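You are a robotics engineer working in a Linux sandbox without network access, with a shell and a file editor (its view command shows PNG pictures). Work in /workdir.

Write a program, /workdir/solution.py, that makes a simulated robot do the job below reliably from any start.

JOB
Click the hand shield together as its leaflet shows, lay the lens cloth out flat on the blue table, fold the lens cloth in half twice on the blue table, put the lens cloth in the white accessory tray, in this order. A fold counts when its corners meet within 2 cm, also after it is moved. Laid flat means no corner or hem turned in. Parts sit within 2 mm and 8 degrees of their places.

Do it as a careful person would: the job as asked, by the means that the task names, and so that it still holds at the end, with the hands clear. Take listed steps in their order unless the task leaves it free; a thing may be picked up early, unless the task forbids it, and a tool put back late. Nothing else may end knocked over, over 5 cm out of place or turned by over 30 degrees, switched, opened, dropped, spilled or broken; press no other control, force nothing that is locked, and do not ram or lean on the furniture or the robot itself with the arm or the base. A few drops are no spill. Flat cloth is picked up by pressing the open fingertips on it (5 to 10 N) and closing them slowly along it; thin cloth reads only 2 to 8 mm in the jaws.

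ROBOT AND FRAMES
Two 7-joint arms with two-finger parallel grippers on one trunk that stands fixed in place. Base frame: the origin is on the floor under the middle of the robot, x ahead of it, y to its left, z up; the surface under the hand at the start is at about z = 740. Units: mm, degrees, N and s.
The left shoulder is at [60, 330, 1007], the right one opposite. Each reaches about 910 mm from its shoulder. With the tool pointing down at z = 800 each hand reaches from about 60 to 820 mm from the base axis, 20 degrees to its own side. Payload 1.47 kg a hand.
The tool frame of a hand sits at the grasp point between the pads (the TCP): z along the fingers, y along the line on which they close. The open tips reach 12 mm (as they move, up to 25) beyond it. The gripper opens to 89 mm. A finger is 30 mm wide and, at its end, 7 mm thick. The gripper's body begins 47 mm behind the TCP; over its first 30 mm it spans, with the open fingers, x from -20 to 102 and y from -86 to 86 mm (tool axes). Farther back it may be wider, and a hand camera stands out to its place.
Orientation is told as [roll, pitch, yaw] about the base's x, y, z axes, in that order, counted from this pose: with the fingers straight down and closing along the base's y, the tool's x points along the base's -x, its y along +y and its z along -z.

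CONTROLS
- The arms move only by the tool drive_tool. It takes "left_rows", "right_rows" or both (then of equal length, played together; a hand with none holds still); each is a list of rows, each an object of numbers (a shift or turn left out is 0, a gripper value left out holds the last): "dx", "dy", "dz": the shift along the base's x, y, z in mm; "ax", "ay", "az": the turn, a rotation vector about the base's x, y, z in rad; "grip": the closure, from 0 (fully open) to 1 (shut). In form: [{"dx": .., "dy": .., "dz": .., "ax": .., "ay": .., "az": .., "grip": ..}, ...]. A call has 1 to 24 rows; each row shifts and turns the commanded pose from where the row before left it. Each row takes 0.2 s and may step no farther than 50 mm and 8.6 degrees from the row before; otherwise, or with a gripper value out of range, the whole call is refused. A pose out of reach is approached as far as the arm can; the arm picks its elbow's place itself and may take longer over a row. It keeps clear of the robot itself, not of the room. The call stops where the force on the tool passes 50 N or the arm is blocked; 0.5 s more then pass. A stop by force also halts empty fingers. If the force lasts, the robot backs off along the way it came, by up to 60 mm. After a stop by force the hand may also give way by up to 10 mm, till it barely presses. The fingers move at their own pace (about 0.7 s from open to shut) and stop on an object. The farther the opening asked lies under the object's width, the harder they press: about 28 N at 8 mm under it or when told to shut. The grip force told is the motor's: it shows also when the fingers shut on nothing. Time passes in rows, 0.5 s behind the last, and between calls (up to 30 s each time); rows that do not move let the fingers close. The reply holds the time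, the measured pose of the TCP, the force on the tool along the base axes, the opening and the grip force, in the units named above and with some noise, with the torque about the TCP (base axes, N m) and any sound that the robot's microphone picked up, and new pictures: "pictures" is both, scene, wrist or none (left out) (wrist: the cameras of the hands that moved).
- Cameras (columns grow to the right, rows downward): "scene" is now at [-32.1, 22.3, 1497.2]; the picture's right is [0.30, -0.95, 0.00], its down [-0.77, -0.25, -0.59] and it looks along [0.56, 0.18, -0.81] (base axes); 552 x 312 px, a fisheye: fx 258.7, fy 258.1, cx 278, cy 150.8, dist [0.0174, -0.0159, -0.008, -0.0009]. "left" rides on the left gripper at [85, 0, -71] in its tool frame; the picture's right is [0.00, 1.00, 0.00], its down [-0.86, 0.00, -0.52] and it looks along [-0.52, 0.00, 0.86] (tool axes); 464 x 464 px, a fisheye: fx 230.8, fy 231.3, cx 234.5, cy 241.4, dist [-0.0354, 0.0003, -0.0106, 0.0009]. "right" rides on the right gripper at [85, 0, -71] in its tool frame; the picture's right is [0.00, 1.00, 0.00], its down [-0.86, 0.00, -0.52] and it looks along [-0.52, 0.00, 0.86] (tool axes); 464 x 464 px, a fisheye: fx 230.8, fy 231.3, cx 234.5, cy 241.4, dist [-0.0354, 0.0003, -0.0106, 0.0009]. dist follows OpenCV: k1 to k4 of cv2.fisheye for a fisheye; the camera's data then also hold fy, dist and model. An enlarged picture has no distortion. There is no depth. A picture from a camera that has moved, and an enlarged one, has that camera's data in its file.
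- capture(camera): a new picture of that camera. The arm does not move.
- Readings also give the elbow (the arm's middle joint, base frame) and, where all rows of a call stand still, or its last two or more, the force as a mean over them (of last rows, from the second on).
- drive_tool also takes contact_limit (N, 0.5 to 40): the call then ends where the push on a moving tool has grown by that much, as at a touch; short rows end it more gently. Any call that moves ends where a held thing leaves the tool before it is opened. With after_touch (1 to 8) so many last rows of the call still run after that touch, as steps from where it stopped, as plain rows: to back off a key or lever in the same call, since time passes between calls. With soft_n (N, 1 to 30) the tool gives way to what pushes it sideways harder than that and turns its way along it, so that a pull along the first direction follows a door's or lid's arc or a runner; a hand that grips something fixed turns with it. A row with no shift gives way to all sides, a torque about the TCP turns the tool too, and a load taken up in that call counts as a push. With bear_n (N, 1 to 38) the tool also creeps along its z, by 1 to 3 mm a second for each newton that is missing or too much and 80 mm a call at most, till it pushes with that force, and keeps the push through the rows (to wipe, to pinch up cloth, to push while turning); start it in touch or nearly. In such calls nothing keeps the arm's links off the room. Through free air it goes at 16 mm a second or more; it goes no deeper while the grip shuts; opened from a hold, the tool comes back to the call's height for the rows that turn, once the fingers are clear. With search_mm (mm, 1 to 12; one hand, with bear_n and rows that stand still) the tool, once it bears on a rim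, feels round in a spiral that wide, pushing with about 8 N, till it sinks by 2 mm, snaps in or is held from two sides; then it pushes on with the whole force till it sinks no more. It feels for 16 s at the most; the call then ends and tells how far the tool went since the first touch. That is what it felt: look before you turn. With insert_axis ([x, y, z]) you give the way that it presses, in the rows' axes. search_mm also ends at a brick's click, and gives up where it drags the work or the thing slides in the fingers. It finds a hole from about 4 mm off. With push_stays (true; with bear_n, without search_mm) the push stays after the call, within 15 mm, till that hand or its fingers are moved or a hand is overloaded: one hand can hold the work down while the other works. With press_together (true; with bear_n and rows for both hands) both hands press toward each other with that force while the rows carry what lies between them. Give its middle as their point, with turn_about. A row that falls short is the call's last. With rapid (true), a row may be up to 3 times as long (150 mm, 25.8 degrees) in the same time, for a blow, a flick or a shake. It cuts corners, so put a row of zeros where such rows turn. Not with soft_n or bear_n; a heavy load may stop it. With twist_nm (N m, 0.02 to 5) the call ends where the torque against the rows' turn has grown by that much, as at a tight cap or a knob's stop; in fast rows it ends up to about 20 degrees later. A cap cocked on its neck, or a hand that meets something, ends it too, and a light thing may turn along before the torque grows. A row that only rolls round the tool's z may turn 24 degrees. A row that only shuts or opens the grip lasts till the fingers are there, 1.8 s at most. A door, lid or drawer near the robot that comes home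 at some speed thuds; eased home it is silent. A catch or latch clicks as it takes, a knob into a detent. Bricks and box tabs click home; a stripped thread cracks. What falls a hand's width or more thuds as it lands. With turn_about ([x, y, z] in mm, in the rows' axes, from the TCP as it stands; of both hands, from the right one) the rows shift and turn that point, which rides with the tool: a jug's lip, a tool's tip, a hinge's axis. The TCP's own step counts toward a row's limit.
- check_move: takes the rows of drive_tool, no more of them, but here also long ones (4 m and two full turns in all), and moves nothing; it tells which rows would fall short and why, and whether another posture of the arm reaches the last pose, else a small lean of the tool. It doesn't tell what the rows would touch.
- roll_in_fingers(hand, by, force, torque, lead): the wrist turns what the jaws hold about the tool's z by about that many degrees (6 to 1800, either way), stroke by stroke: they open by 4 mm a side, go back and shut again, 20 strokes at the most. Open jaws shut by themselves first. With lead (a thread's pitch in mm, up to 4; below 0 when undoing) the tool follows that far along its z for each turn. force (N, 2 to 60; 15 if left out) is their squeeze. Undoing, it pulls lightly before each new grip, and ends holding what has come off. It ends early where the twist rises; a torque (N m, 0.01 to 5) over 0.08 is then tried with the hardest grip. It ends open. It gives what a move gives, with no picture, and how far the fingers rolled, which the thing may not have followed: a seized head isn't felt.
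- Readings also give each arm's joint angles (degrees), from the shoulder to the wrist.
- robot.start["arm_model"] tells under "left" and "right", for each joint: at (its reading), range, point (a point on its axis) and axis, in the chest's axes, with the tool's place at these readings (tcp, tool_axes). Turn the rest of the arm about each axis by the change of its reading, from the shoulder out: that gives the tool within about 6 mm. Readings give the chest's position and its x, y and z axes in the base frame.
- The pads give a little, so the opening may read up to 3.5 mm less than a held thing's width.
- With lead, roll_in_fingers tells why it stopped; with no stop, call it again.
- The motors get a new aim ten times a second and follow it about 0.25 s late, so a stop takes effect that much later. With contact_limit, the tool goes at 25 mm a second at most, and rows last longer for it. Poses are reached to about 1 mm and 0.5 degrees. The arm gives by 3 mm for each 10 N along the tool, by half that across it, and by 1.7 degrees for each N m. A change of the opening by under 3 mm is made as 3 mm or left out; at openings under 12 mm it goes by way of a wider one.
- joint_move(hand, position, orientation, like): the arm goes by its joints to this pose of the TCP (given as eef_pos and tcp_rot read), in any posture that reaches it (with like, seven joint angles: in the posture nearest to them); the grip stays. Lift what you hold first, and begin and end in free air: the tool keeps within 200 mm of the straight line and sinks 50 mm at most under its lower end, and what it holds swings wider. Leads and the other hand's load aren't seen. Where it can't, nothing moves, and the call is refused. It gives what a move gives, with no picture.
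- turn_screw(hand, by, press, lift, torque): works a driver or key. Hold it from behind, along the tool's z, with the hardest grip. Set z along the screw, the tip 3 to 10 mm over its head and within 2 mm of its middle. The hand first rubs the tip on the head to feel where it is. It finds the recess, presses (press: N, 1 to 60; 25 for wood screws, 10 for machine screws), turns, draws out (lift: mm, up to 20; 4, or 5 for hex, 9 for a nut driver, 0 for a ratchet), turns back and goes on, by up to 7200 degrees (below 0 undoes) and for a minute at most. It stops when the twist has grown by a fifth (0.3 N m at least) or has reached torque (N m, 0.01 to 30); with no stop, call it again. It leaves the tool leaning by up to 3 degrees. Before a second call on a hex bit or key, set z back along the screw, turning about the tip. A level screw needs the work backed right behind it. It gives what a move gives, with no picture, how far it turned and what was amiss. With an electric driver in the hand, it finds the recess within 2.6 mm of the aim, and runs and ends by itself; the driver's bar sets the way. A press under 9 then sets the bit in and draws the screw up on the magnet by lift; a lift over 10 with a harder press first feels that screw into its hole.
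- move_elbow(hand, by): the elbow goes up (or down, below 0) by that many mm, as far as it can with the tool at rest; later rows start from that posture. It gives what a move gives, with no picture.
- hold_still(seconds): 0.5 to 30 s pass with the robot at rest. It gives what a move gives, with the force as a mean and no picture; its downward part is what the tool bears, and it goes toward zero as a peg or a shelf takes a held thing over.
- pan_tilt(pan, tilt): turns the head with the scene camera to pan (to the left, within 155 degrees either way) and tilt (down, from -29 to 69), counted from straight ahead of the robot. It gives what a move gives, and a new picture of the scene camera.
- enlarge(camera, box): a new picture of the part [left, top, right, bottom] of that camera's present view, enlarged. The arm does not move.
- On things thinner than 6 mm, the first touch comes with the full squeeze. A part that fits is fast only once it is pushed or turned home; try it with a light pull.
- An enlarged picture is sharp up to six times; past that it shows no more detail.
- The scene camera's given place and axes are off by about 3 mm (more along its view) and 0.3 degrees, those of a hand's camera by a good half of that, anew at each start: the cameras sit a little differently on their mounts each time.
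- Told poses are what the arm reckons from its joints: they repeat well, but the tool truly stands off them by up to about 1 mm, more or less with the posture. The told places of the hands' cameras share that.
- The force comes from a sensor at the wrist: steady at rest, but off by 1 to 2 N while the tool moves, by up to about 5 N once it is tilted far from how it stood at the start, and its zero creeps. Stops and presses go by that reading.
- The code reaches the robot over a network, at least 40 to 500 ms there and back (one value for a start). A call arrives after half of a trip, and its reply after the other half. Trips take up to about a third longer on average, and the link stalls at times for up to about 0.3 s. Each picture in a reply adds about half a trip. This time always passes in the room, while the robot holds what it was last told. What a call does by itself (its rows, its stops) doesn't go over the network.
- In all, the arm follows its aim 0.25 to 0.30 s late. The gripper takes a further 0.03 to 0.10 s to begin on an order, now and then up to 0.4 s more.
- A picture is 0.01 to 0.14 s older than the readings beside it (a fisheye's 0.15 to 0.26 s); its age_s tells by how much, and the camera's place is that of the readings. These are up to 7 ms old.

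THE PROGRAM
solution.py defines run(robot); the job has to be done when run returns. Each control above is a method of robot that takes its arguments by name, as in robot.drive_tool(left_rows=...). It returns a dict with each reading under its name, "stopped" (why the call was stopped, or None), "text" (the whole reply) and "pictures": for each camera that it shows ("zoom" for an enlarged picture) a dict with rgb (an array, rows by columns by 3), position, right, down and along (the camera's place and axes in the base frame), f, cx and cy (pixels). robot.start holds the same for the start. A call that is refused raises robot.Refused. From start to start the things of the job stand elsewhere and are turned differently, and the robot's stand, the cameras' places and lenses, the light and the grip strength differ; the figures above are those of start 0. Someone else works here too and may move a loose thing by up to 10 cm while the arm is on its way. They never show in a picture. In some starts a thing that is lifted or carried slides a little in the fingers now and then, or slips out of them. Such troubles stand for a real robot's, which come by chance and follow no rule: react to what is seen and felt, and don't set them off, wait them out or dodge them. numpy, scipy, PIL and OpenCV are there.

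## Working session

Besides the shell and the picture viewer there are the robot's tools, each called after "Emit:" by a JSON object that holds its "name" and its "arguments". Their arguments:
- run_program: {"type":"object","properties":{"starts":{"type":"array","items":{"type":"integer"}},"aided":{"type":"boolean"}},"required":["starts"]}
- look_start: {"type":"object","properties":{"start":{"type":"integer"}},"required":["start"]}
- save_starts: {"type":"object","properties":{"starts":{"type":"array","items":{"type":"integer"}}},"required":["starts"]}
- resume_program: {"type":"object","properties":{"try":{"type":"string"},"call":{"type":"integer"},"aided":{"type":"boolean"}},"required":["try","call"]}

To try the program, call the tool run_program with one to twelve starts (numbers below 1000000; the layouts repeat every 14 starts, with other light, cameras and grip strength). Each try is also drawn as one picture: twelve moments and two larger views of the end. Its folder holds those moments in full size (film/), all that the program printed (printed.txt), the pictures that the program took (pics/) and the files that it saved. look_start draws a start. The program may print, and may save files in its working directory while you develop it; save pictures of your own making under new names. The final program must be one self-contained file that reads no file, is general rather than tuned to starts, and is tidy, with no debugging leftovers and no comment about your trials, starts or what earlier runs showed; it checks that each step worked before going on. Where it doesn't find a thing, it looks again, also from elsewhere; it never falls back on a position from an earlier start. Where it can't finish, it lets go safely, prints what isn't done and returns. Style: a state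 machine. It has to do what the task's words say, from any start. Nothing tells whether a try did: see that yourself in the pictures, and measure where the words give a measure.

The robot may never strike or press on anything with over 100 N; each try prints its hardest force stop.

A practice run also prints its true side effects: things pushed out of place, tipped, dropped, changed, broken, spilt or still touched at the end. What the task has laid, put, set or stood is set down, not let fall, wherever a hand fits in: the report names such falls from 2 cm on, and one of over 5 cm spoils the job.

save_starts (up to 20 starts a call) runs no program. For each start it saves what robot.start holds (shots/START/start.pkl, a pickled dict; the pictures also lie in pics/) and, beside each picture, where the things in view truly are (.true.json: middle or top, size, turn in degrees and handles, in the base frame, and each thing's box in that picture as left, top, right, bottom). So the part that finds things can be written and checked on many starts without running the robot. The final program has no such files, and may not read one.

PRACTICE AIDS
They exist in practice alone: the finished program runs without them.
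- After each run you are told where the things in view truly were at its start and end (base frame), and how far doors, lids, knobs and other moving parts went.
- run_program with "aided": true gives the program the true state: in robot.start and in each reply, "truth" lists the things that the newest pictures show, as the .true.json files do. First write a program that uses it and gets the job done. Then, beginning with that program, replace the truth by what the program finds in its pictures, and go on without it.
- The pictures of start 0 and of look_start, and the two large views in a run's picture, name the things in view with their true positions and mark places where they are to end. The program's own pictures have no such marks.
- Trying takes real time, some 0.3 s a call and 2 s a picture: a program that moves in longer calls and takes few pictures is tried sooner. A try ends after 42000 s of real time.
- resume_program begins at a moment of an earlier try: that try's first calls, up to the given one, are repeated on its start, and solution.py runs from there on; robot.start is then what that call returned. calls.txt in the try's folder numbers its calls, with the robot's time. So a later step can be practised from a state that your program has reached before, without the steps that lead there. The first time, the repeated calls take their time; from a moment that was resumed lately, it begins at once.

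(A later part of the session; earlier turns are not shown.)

View /workdir/pics/m.png

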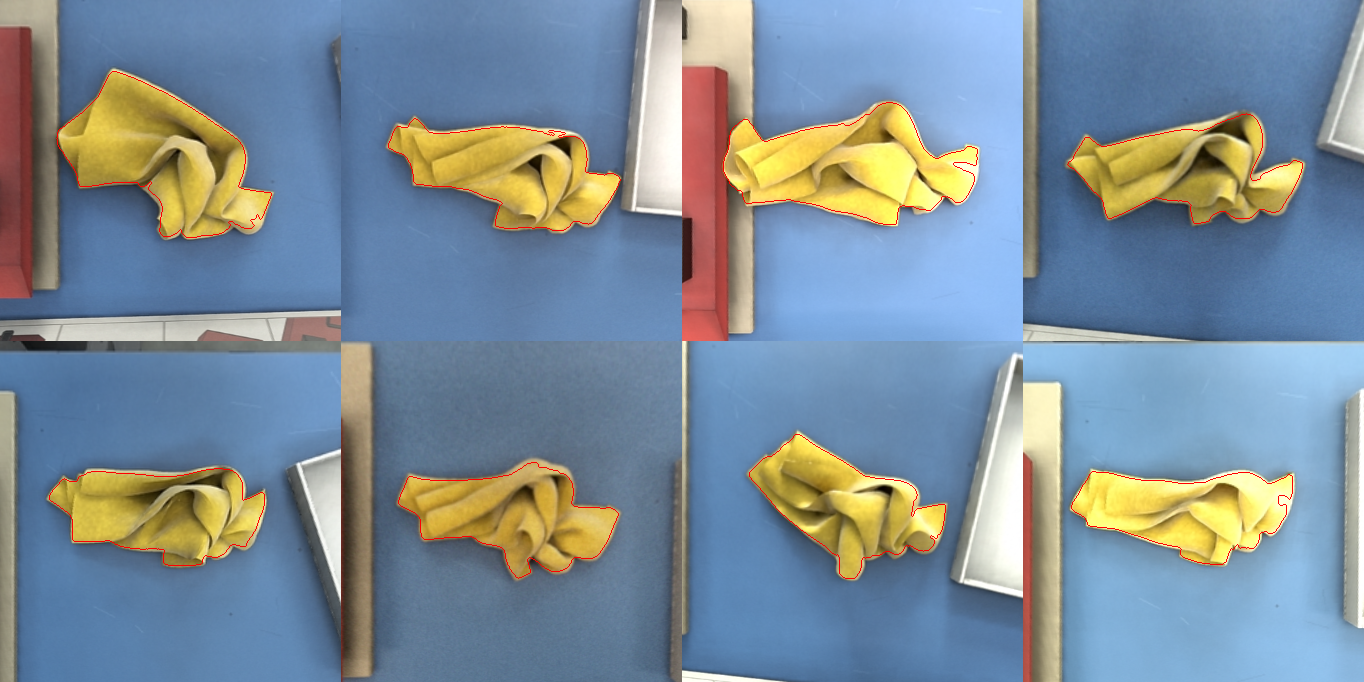

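```bash
cd /workdir && ls && ls dev && cat dev/core.py
```

```text
__pycache__
dev
pics
runs
shots
solution.py
start0
base.py
cl.py
core.py
dbg.py
e1.py
e2.py
e3.py
e4.py
e5.py
ident.py
ids.py
lg.sh
mk.sh
mont.py
off.py
import math

import cv2
import numpy as np
from scipy import ndimage, optimize
from scipy.spatial.transform import Rotation

DOWN = np.diag([-1.0, 1.0, -1.0])
UP = np.array([0.0, 0.0, 1.0])
CAMERA_IN_TOOL = np.array([85.0, 0.0, -71.0])


class Trouble(Exception):
    """A step did not work."""


# ---------------------------------------------------------------- geometry

def unit(v):
    v = np.asarray(v, float)
    return v / max(np.linalg.norm(v), 1e-9)


def length(v):
    return float(np.linalg.norm(v))


def at(xy, z):
    return np.array([xy[0], xy[1], z], float)


def heading(degrees):
    return np.array([math.cos(math.radians(degrees)), math.sin(math.radians(degrees))])


def bearing(v):
    return math.degrees(math.atan2(v[1], v[0]))


def wrap(degrees, period=360.0):
    return (degrees + period / 2) % period - period / 2


def turn(axis, degrees):
    return Rotation.from_rotvec(unit(axis) * math.radians(degrees)).as_matrix()


def rotvec(matrix):
    return Rotation.from_matrix(matrix).as_rotvec()


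def tool(yaw, lean=0.0, toward=0.0):
    """Fingers down, turned by yaw, then leant so that they point toward a bearing."""
    return turn(at(heading(toward - 90), 0), lean) @ turn(UP, yaw) @ DOWN


def frame(along, closing):
    """The tool's axes from the way the fingers point and the line on which they close."""
    z = unit(along)
    y = unit(closing - z * np.dot(closing, z))
    return np.column_stack([np.cross(y, z), y, z])


def angles_of(axes):
    return [float(a) for a in Rotation.from_matrix(axes @ DOWN.T).as_euler("xyz", degrees=True)]


def grip_for(opening):
    return float(np.clip(1 - opening / 88.8, 0, 1))


# ---------------------------------------------------------------- cameras

def project(pic, points):
    d = np.asarray(points, float) - pic["position"]
    x, y, z = d @ pic["right"], d @ pic["down"], d @ pic["along"]
    if pic.get("model") == "fisheye":
        r = np.maximum(np.hypot(x, y), 1e-9)
        t = np.arctan2(r, z)
        s = t * np.polyval(np.r_[pic["dist"][::-1], 1], t * t) / r
    else:
        s = 1 / np.maximum(z, 1e-6)
    return np.stack([pic["cx"] + pic["f"] * x * s, pic["cy"] + pic.get("fy", pic["f"]) * y * s], -1)


def rays(pic, pixels):
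    pixels = np.asarray(pixels, float)
    x = (pixels[..., 0] - pic["cx"]) / pic["f"]
    y = (pixels[..., 1] - pic["cy"]) / pic.get("fy", pic["f"])
    z = np.ones_like(x)
    if pic.get("model") == "fisheye":
        r = np.maximum(np.hypot(x, y), 1e-9)
        t = r.copy()
        for _ in range(8):
            t = r / np.polyval(np.r_[pic["dist"][::-1], 1], np.minimum(t, 1.5) ** 2)
        x, y, z = x * np.sin(t) / r, y * np.sin(t) / r, np.cos(t)
    d = x[..., None] * pic["right"] + y[..., None] * pic["down"] + z[..., None] * pic["along"]
    return d / np.linalg.norm(d, axis=-1, keepdims=True)


def on_plane(pic, pixels, z):
    d = rays(pic, pixels)
    return pic["position"] + d * ((z - pic["position"][2]) / d[..., 2])[..., None]


def box_round(pic, points):
    """The part of the picture that holds these points."""
    pixels = project(pic, points)
    height, width = pic["rgb"].shape[:2]
    low = np.clip(pixels.min(0), 0, [width - 20, height - 20])
    high = np.clip(pixels.max(0), low + 20, [width, height])
    return [int(low[0]), int(low[1]), int(high[0]), int(high[1])]


def square(centre, half, z):
    return np.array([[centre[0] + a * half, centre[1] + b * half, z] for a in (-1, 0, 1) for b in (-1, 0, 1)])


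class Plan:
    """A picture redrawn on a level plane as seen from above: rows run along x, columns along y."""

    def __init__(self, pic, centre, half, z, step=1.0):
        self.pic, self.z, self.step = pic, z, step
        half = np.broadcast_to(half, 2)
        self.origin = np.asarray(centre[:2], float) - half
        i, j = np.mgrid[:int(2 * half[0] / step) + 1, :int(2 * half[1] / step) + 1]
        self.x, self.y = self.origin[0] + i * step, self.origin[1] + j * step
        pixels = project(pic, np.dstack([self.x, self.y, np.full(i.shape, z)])).astype(np.float32)
        height, width = pic["rgb"].shape[:2]
        self.seen = (pixels >= 0).all(2) & (pixels[..., 0] <= width - 1) & (pixels[..., 1] <= height - 1)
        self.rgb = cv2.remap(np.ascontiguousarray(pic["rgb"]), pixels[..., 0], pixels[..., 1], cv2.INTER_LINEAR)

    def place(self, cells):
        """Base x, y of (column, row) cells."""
        return self.origin + np.asarray(cells, float)[..., ::-1] * self.step

    def cell(self, xy):
        return ((np.asarray(xy, float)[..., :2] - self.origin) / self.step)[..., ::-1]


# ---------------------------------------------------------------- arms

class Kinematics:
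    """The arm's own model: where the tool is for given joints, and the reverse."""

    def __init__(self, model, chest, chest_axes):
        axes = np.array(chest_axes, float).T
        self.zero = np.radians(model["at"])
        self.limits = np.radians(model["range"])
        self.points = np.array(model["point"]) @ axes.T + chest
        self.axes = np.array([unit(axes @ a) for a in model["axis"]])
        self.tcp = axes @ model["tcp"] + chest
        self.tool = axes @ np.array(model["tool_axes"]).T
        self.shoulder = self.points[0]

    def forward(self, joints):
        spin, shift = np.eye(3), np.zeros(3)
        points, axes = [], []
        turns = Rotation.from_rotvec(self.axes * (joints - self.zero)[:, None]).as_matrix()
        for point, axis, step in zip(self.points, self.axes, turns):
            points.append(spin @ point + shift)
            axes.append(spin @ axis)
            shift = shift + spin @ (point - step @ point)
            spin = spin @ step
        return spin @ self.tcp + shift, spin @ self.tool, np.array(points), np.array(axes)

    def solve(self, position, axes, seed):
        """Joints near the seed that reach the pose, or None."""
        joints = np.array(seed, float)
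        for _ in range(60):
            p, r, points, joint_axes = self.forward(joints)
            error = np.r_[(position - p) / 300, rotvec(axes @ r.T)]
            if length(error) < 1e-3:
                return joints
            jacobian = np.vstack([np.cross(joint_axes, p - points).T / 300, joint_axes.T])
            step = jacobian.T @ np.linalg.solve(jacobian @ jacobian.T + 2e-3 * np.eye(6), error)
            joints = joints + step * min(1, 0.4 / max(np.abs(step).max(), 1e-9))
        return None

    def margin(self, joints):
        """Degrees left to the nearest joint limit or to the stretched elbow."""
        room = np.minimum(joints - self.limits[:, 0], self.limits[:, 1] - joints)
        return float(min(np.degrees(room).min(), np.degrees(joints[3]) - 22))

    def posture(self, position, axes):
        """Elbow-up joints for the pose, or None."""
        reach = position - self.shoulder
        first = math.radians(bearing(reach)) * self.axes[0][2]
        best = None
        for last in (-2.0, 0.0, 2.0):
            joints = self.solve(position, axes, [first, 0.3, 0, 1.7, 0, 1.2, last])
            if joints is not None:
                joints[6] = wrap(joints[6], 2 * math.pi)
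                cost = abs(joints[2]) + abs(joints[4])
                if self.margin(joints) > 0 and (best is None or cost < best[0]):
                    best = cost, joints
        return None if best is None else best[1]


class Arm:
    """One arm. It keeps track of the commanded pose, from which drive_tool's rows count."""

    def __init__(self, rig, name):
        start = rig.robot.start
        self.rig, self.name = rig, name
        self.model = Kinematics(rig.arm_model[name], np.array(start["chest position"]), start["chest axes"])
        self.sync()

    def reading(self, key):
        return self.rig.last[f"{self.name}_{key}"]

    @property
    def position(self):
        return np.array(self.reading("eef_pos"), float)

    @property
    def axes(self):
        return Rotation.from_euler("xyz", self.reading("tcp_rot"), degrees=True).as_matrix() @ DOWN

    @property
    def joints(self):
        return np.radians(self.reading("joint angles"))

    @property
    def opening(self):
        return float(self.reading("grip_width"))

    @property
    def force(self):
        return np.array(self.reading("wrist_force"), float)

    def sync(self):
        self.aim, self.aim_axes = self.position, self.axes

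    def rows(self, position=None, axes=None, opening=None, speed=240.0, count=None):
        """Rows for a straight move from the commanded pose, which is moved on to its end."""
        position = self.aim if position is None else np.asarray(position, float)
        axes = self.aim_axes if axes is None else axes
        shift, spin = position - self.aim, rotvec(axes @ self.aim_axes.T)
        count = count or max(1, math.ceil(length(shift) / (0.2 * speed)), math.ceil(length(spin) / 0.145))
        row = dict(zip(("dx", "dy", "dz", "ax", "ay", "az"), map(float, np.r_[shift, spin] / count)))
        if opening is not None:
            row["grip"] = grip_for(opening)
        self.aim, self.aim_axes = position.copy(), axes
        return [dict(row) for _ in range(count)]

    def drive(self, rows, **options):
        return self.rig.drive({self: rows}, **options)

    def move(self, position=None, axes=None, opening=None, speed=240.0, **options):
        return self.drive(self.rows(position, axes, opening, speed), **options)

    def travel(self, position, axes):
        """Go through free air to a pose, by the joints where a straight move would wind up the wrist."""
        position = np.asarray(position, float)
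        goal = self.model.posture(position, axes)
        if goal is not None and np.abs(goal - self.joints)[[2, 4]].max() < 0.8 and self.passable(position, axes):
            return self.move(position, axes)
        like = {} if goal is None else {"like": [float(a) for a in np.degrees(goal)]}
        self.rig.note(self.rig.robot.joint_move(hand=self.name, position=[float(v) for v in position],
                                                orientation=angles_of(axes), **like))
        self.aim, self.aim_axes = position.copy(), axes

    def passable(self, position, axes, joints=None, start=None):
        """The joints at the end of a straight move, if they keep off their limits on the way."""
        joints = self.joints if joints is None else joints
        first, first_axes = start or (self.aim, self.aim_axes)
        spin = rotvec(axes @ first_axes.T)
        count = max(1, math.ceil(length(position - first) / 120), math.ceil(length(spin) / 0.5))
        for s in np.arange(1, count + 1) / count:
            joints = self.model.solve(first + s * (position - first),
                                      Rotation.from_rotvec(s * spin).as_matrix() @ first_axes, joints)
            if joints is None or self.model.margin(joints) < 6:
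                return None
        return list(joints)


class Rig:
    """The robot with its two arms and its latest readings."""

    def __init__(self, robot):
        self.robot, self.last = robot, robot.start
        self.arm_model = robot.start.get("arm_model")
        self.left, self.right = Arm(self, "left"), Arm(self, "right")
        self.lenses = dict(robot.start["pictures"])

    def note(self, reply):
        self.last = {**self.last, **reply}
        return reply

    def drive(self, plan, **options):
        """Play rows for one or both arms; the reply of the last call."""
        count = max(len(rows) for rows in plan.values())
        plan = {arm: rows + [{}] * (count - len(rows)) for arm, rows in plan.items()}
        for first in range(0, count, 24):
            part = {f"{arm.name}_rows": rows[first:first + 24] for arm, rows in plan.items()}
            reply = self.note(self.robot.drive_tool(**part, **options))
            if reply["stopped"]:
                break
        for arm in plan:
            if reply["stopped"] or "bear_n" in options or "soft_n" in options or length(arm.aim - arm.position) > 12:
                arm.sync()
        return reply

    def capture(self, camera):
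        self.seen = self.robot.capture(camera=camera)
        return self.seen["pictures"][camera]

    def enlarge(self, camera, box):
        self.seen = self.robot.enlarge(camera=camera, box=box)
        return self.seen["pictures"]["zoom"]

    def lens(self, arm):
        """The data of a hand's camera where it stands now."""
        r, lens = arm.axes, self.lenses[arm.name]
        return dict(lens, position=arm.position + r @ CAMERA_IN_TOOL, right=r[:, 1],
                    down=r @ [-0.856, 0, -0.517], along=r @ [-0.517, 0, 0.856])

    def close_up(self, arm, points):
        return self.enlarge(arm.name, box_round(self.lens(arm), points))
```

```bash
cd /workdir/dev && cat dbg.py mk.sh lg.sh off.py mont.py && cat cl.py e5.py
```

```text
# ---- development only
import os, pickle
def truth(o, name):
    for t in o.get('truth') or []:
        if t['name'] == name: return t
def ct(o, tag=''):
    t = truth(o, 'lens cloth')
    if t: log('   cloth', tag, str(t['own_corners']).replace('.0', ''), t['top_z'], t['lies_open'])
    return t
def log(*a):
    with open('log.txt', 'a') as f: print(*a, file=f)
def keep(name, obj):
    pickle.dump(obj, open(name + '.pkl', 'wb'))
_note = Rig.note
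def _n(self, r):
    _note(self, r)
    s = 't%.1f' % r.get('t', -1)
    for a in (self.left, self.right):
        k = np.r_[a.position, a.opening, a.axes.ravel() * 50, a.force]
        if np.abs(getattr(a, '_k', 1e9) - k).max() > 1.5:
            a._k = k
            s += f" {a.name[0]} {a.reading('eef_pos')} {a.reading('tcp_rot')} F{a.reading('wrist_force')} T{a.reading('torque')} w{a.opening}/{a.reading('grasp_force')} J{[int(j) for j in a.reading('joint angles')]}".replace(', ', ',')
    known = ('t:', 'left_', 'right_', 'chest', 'head', 'pictures', 'left joints', 'right joints')
    extra = [l for l in r.get('text', '').split('\n') if not l.startswith(known)]
    log(s, str(r.get('stopped') or '')[:70], ' | '.join(l[:200] for l in extra if l != r.get('stopped')))
    return r
Rig.note = _n
#!/bin/bash
cd /workdir/dev; python3 ident.py > ids.py; cat core.py dbg.py ids.py "$@" > ../solution.py; python3 -m py_compile ../solution.py; date
#!/bin/bash
# compact log
sed 's/left joints allow.*\]//; s/right joints allow.*\]//; s/ J\[[-0-9,]*\]//g; s/ T\[[-0-9.,]*\]//g; s/stopped in row.*as much/STOP/' "$1" | cut -c1-${2:-190}
import json, glob, sys, pickle
from PIL import Image
from core import *
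def load(path):
    p = json.load(open(path.replace('.png', '.json')))
    for k in ('position', 'right', 'down', 'along', 'dist'):
        if k in p: p[k] = np.array(p[k])
    p['rgb'] = np.array(Image.open(path).convert('RGB'))
    return p
def grid(plan, every=10, ref=(0, 0)):
    im = plan.rgb.copy()
    for x in np.arange(math.ceil((plan.x.min() - ref[0]) / every) * every, plan.x.max() - ref[0], every):
        r = int(round((x + ref[0] - plan.origin[0]) / plan.step)); im[r, ::4] = (0, 255, 0); cv2.putText(im, str(int(x)), (0, r), 0, .35, (255, 255, 255))
    for y in np.arange(math.ceil((plan.y.min() - ref[1]) / every) * every, plan.y.max() - ref[1], every):
        c = int(round((y + ref[1] - plan.origin[1]) / plan.step)); im[::4, c] = (0, 255, 0); cv2.putText(im, str(int(y)), (c, 10), 0, .35, (255, 255, 255))
    return im
def tile(ims, cols, out='/workdir/pics/m.png'):
    ims = [np.dstack([i] * 3) if i.ndim == 2 else i for i in ims]
    h = max(i.shape[0] for i in ims); w = max(i.shape[1] for i in ims)
    W = np.zeros((h * ((len(ims) + cols - 1) // cols), w * min(cols, len(ims)), 3), np.uint8)
    for k, i in enumerate(ims): W[k // cols * h:k // cols * h + i.shape[0], k % cols * w:k % cols * w + i.shape[1]] = i
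    Image.fromarray(W).save(out)
import sys
from PIL import Image, ImageDraw
def mont(files, out, cols=4, size=None, rot=0, label=True):
    ims=[Image.open(f).convert('RGB').rotate(rot) for f in files]
    if size: ims=[im.resize((size, int(size*im.height/im.width)), Image.LANCZOS) for im in ims]
    w=max(i.width for i in ims); h=max(i.height for i in ims)
    W=Image.new('RGB',(w*min(cols,len(ims)),h*((len(ims)+cols-1)//cols)))
    for i,im in enumerate(ims):
        if label: ImageDraw.Draw(im).text((3,3),'/'.join(files[i].replace('/pics','').split('/')[-2:]),fill=(255,0,255))
        W.paste(im,((i%cols)*w,(i//cols)*h))
    W.save(out)
if __name__=='__main__':
    out,cols,size,rot=sys.argv[1:5]
    mont(sys.argv[5:],out,int(cols),int(size),int(rot))
TABLE = 740.0
TIP = 25.0
CLOTH = 295.0

def yellow(rgb):
    c = cv2.GaussianBlur(rgb, (3, 3), 0).astype(float)
    r, g, b = c[..., 0], c[..., 1], c[..., 2]
    return (g - b > 0.16 * g + 4) & (g > 0.7 * r) & (r > 0.95 * g) & ((g - b > 0.36 * g) | (r > 245))

def cloth_mask(plan, zone=None):
    m = yellow(plan.rgb) & plan.seen
    m = ndimage.binary_opening(ndimage.binary_fill_holes(m))
    lab, n = ndimage.label(m)
    if not n: return m
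    return lab == 1 + np.argmax(ndimage.sum(m, lab, range(1, n + 1)))

def outline(plan, mask):
    c = max(cv2.findContours(mask.astype(np.uint8), cv2.RETR_EXTERNAL, cv2.CHAIN_APPROX_NONE)[0], key=len)
    return plan.place(c[:, 0])

def azimuth(arm, p): return bearing(np.asarray(p[:2]) - arm.model.shoulder[:2])

def needed_lean(arm, tip, toward=None, reach=618.0):
    toward = azimuth(arm, tip) if toward is None else toward
    for lean in range(0, 76):
        z = tool(0, lean, toward)[:, 2]
        d = np.asarray(tip) - 272 * z - arm.model.shoulder
        out = d - z * (d @ z)
        if length(d - 76 * unit(out)) <= reach: return float(lean)
    return None

def reaching(arm, tip, yaw, least=0.0):
    lean = needed_lean(arm, tip)
    R = tool(yaw, max(least, 75.0 if lean is None else lean), azimuth(arm, tip))
    return np.asarray(tip, float) - TIP * R[:, 2], R

def tip_of(arm): return arm.aim + TIP * arm.aim_axes[:, 2]

def follow(rig, paths, speed=220.0, **options):
    """paths: arm -> list of (tip, yaw)"""
    plan = {a: [] for a in paths}
    last = {a: (tip_of(a), a.yaw) for a in paths}
    for k in range(len(next(iter(paths.values())))):
        n = max(max(math.ceil(length(np.asarray(p[k][0]) - last[a][0]) / (0.2 * speed)), math.ceil(abs(p[k][1] - last[a][1]) / 7), 1) for a, p in paths.items())
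        for s in np.arange(1, n + 1) / n:
            poses = {a: reaching(a, last[a][0] + s * (np.asarray(p[k][0]) - last[a][0]), last[a][1] + s * (p[k][1] - last[a][1])) for a, p in paths.items()}
            c = max(max(math.ceil(length(P - a.aim) / 49.5), math.ceil(length(rotvec(R @ a.aim_axes.T)) / 0.148), 1) for a, (P, R) in poses.items())
            for a, (P, R) in poses.items(): plan[a] += a.rows(P, R, count=c)
        for a, p in paths.items(): last[a] = (np.asarray(p[k][0], float), p[k][1]); a.yaw = p[k][1]
    return rig.drive(plan, **options)

def look_down(rig, arm, xy, h=330, half=190, tag=''):
    az = azimuth(arm, xy)
    for lean in (6, 12, 20, 28, 36):
        R = tool(180 + az, lean, az)
        P = at(xy, TABLE + h) - R @ CAMERA_IN_TOOL + at(heading(az) * h * math.tan(math.radians(8 - lean)) * 0.7, 0)
        if needed_lean(arm, P + TIP * R[:, 2]) is not None and needed_lean(arm, P + TIP * R[:, 2]) <= lean: break
    arm.yaw = 180 + az
    arm.travel(P, R)
    pic = rig.close_up(arm, square(xy, half, TABLE)); t = ct(rig.seen, tag)
    keep('over_%s' % tag, (pic, t, xy))
    return Plan(pic, xy, half + 30, TABLE + 3, 1.0), t

def best_pinch(plan, mask, target, opening, yaws, cover=0.8):
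    """The place and yaw nearest to target at which both fingertips stand on the cloth."""
    best = None
    for yaw in yaws:
        n = int(opening / 2 + 22); i, j = np.mgrid[-n:n + 1, -n:n + 1] * plan.step
        a, c = heading(yaw), heading(yaw + 90)
        u, v = i * a[0] + j * a[1], i * c[0] + j * c[1]
        ok = np.ones(mask.shape, bool)
        for side in (-1, 1):
            k = ((np.abs(u) <= 12) & (side * v >= opening / 2 - 1) & (side * v <= opening / 2 + 8)).astype(np.float32)
            ok &= cv2.filter2D(mask.astype(np.float32), -1, k / k.sum(), borderType=cv2.BORDER_CONSTANT) >= cover
        d = np.where(ok & mask, np.hypot(plan.x - target[0], plan.y - target[1]), 1e9)
        q = np.unravel_index(np.argmin(d), d.shape)
        if best is None or d[q] < best[0]: best = d[q], np.array([plan.x[q], plan.y[q]]), yaw
    return best

def pinch(rig, arm, xy, yaw, opening=20, force=6, tag='', least=0):
    lean = max(least, needed_lean(arm, at(xy, TABLE + 30), yaw - 180, 628) or 0)
    R = tool(yaw, lean, yaw - 180)
    edge = 12 * min(1, lean / 8)
    P = at(xy, TABLE) - TIP * R[:, 2] + edge * R[:, 0]
    log('pinch', arm.name, np.round(xy), 'yaw', round(yaw), 'lean', lean)
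    arm.yaw = yaw
    if arm.passable(P + 70 * UP, R): arm.drive(arm.rows(P + 70 * UP, R, opening) + arm.rows(P + 7 * UP))
    else:
        arm.travel(P + 100 * UP, R); arm.move(P + 7 * UP, R, opening)
    arm.move(P - 8 * UP, contact_limit=3)
    log('touch at', round(arm.position[2] - P[2], 1))
    arm.drive([{'grip': 1.0}, {}], bear_n=force)
    rig.enlarge(arm.name, [130, 200, 340, 380])
    return arm.opening

def move_tray(rig, centre, yaw, to, to_yaw):
    L = rig.left
    g = lambda c, a: np.asarray(c[:2]) - 107.5 * heading(a)
    R = tool(yaw + 90 + 180 * 0)
    L.travel(at(g(centre, yaw), 880), R)
    L.drive(L.rows(at(g(centre, yaw), 778), opening=34) + L.rows(opening=0))
    L.drive(L.rows(at(g(to, to_yaw), 778), tool(to_yaw + 90), speed=120) + L.rows(opening=34) + L.rows(at(g(to, to_yaw), 860)))

def setup(rig):
    rig.capture('scene'); T = rig.seen
    B = truth(T, 'short kitting board')['centre']; x0, y0 = B[0] - 200, B[1] + 192.5
    t = truth(T, 'white accessory tray') or truth(rig.robot.start, 'white accessory tray'); c = t.get('top') or t['centre']
    rig.left.yaw = rig.right.yaw = 180
    move_tray(rig, c, wrap(t['yaw'], 90), [c[0], y0 + 512], 0)
    return x0, y0

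def stretch(rig, low, high):
    """Move the left hand away from the right one till the cloth is taut."""
    L, R = rig.left, rig.right
    way = unit(tip_of(L) - tip_of(R))
    now = length(tip_of(L) - tip_of(R))
    r = L.move(L.aim + way * (high - now), speed=60, contact_limit=2.5)
    d = length(L.position + TIP * L.axes[:, 2] - R.position - TIP * R.axes[:, 2])
    log('stretched', round(d), bool(r['stopped']), L.opening, R.opening)
    return d
def run(robot):
    rig = Rig(robot); k = which(robot); L, R = rig.left, rig.right
    x0, y0 = setup(rig)
    plan, t = look_down(rig, L, [x0 + 200, y0 + 150], tag='0')
    mask = cloth_mask(plan); o = outline(plan, mask); m = o.mean(0)
    axis = np.linalg.svd(o - m, full_matrices=False)[2][0]; axis *= np.sign(axis[1])
    tip = o[np.argmax(o @ axis)]
    _, g, yaw = best_pinch(plan, mask, tip, 22, range(110, 290, 15), .9)
    if pinch(rig, L, g, yaw, 22) < .5: log('missed'); return
    yk = y0 + 75
    follow(rig, {L: [(at(g, 900), yaw), ([x0 + 20, yk, 1160], 180), ([x0 + 0, yk, 1140], 180)]})
    rig.capture('scene'); ct(rig.seen)
    follow(rig, {L: [([x0 + 100, yk + 10, 1040], 180), ([x0 + 290, yk + 80, 870], 180)]}, speed=160)
    plan, t = look_down(rig, R, [x0 + 70, yk], 250, 120, tag='1')
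    mask = cloth_mask(plan); o = outline(plan, mask)
    hold = tip_of(L)[:2]; tail = o[np.argmax(np.linalg.norm(o - hold, axis=1))]
    ax = unit(tail - hold); lat = np.array([-ax[1], ax[0]]); lat *= -np.sign(lat[1])
    near = o[(tail - o) @ ax < 150]
    step = near[np.argmax((near - tail) @ lat + 0.2 * (near - tail) @ ax)]
    log('tail', tail, 'step', step)
    az = azimuth(R, step)
    _, g, yaw = best_pinch(plan, mask, step, 20, [180 + az + d for d in (-30, -15, 0, 15, 30)], .85)
    if pinch(rig, R, g, yaw, 20) < .5: log('missed'); return
    ry = 180 + az
    follow(rig, {R: [(at(g, 850), yaw), ([x0 + 40, y0 + 40, 1060], ry)], L: [([x0 + 200, y0 + 180, 950], 180), ([x0 + 40, y0 + 250, 1060], 180)]})
    d = stretch(rig, 210, 420)
    pic = rig.capture('scene'); ct(rig.seen)
    keep('hang', (rig.enlarge('scene', box_round(pic, np.r_[square([x0 + 40, y0 + 190], 200, 1060), square([x0 + 40, y0 + 190], 150, 740)])), tip_of(R), tip_of(L)))
    H = float(np.clip(CLOTH ** 2 / (d + 30) - 10, 190, 280))
    yr = y0 + max(25, 190 - d / 2); yl = yr + d - 3
    pts = [(x0 + 5, TABLE + H + 15), (x0 + 45, TABLE + H - 15), (x0 + 45 + 1.08 * (H - 75), TABLE + 60)]
    follow(rig, {R: [([x, yr, z], ry) for x, z in pts], L: [([x, yl, z], 180) for x, z in pts]}, speed=160)
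    rig.drive({a: a.rows(opening=30) + a.rows(a.aim + 70 * UP) for a in (L, R)})
    follow(rig, {R: [([x0, y0 - 150, 1000], ry)]})
    look_down(rig, L, [x0 + 170, y0 + 190], 350, 210, tag='2')
```

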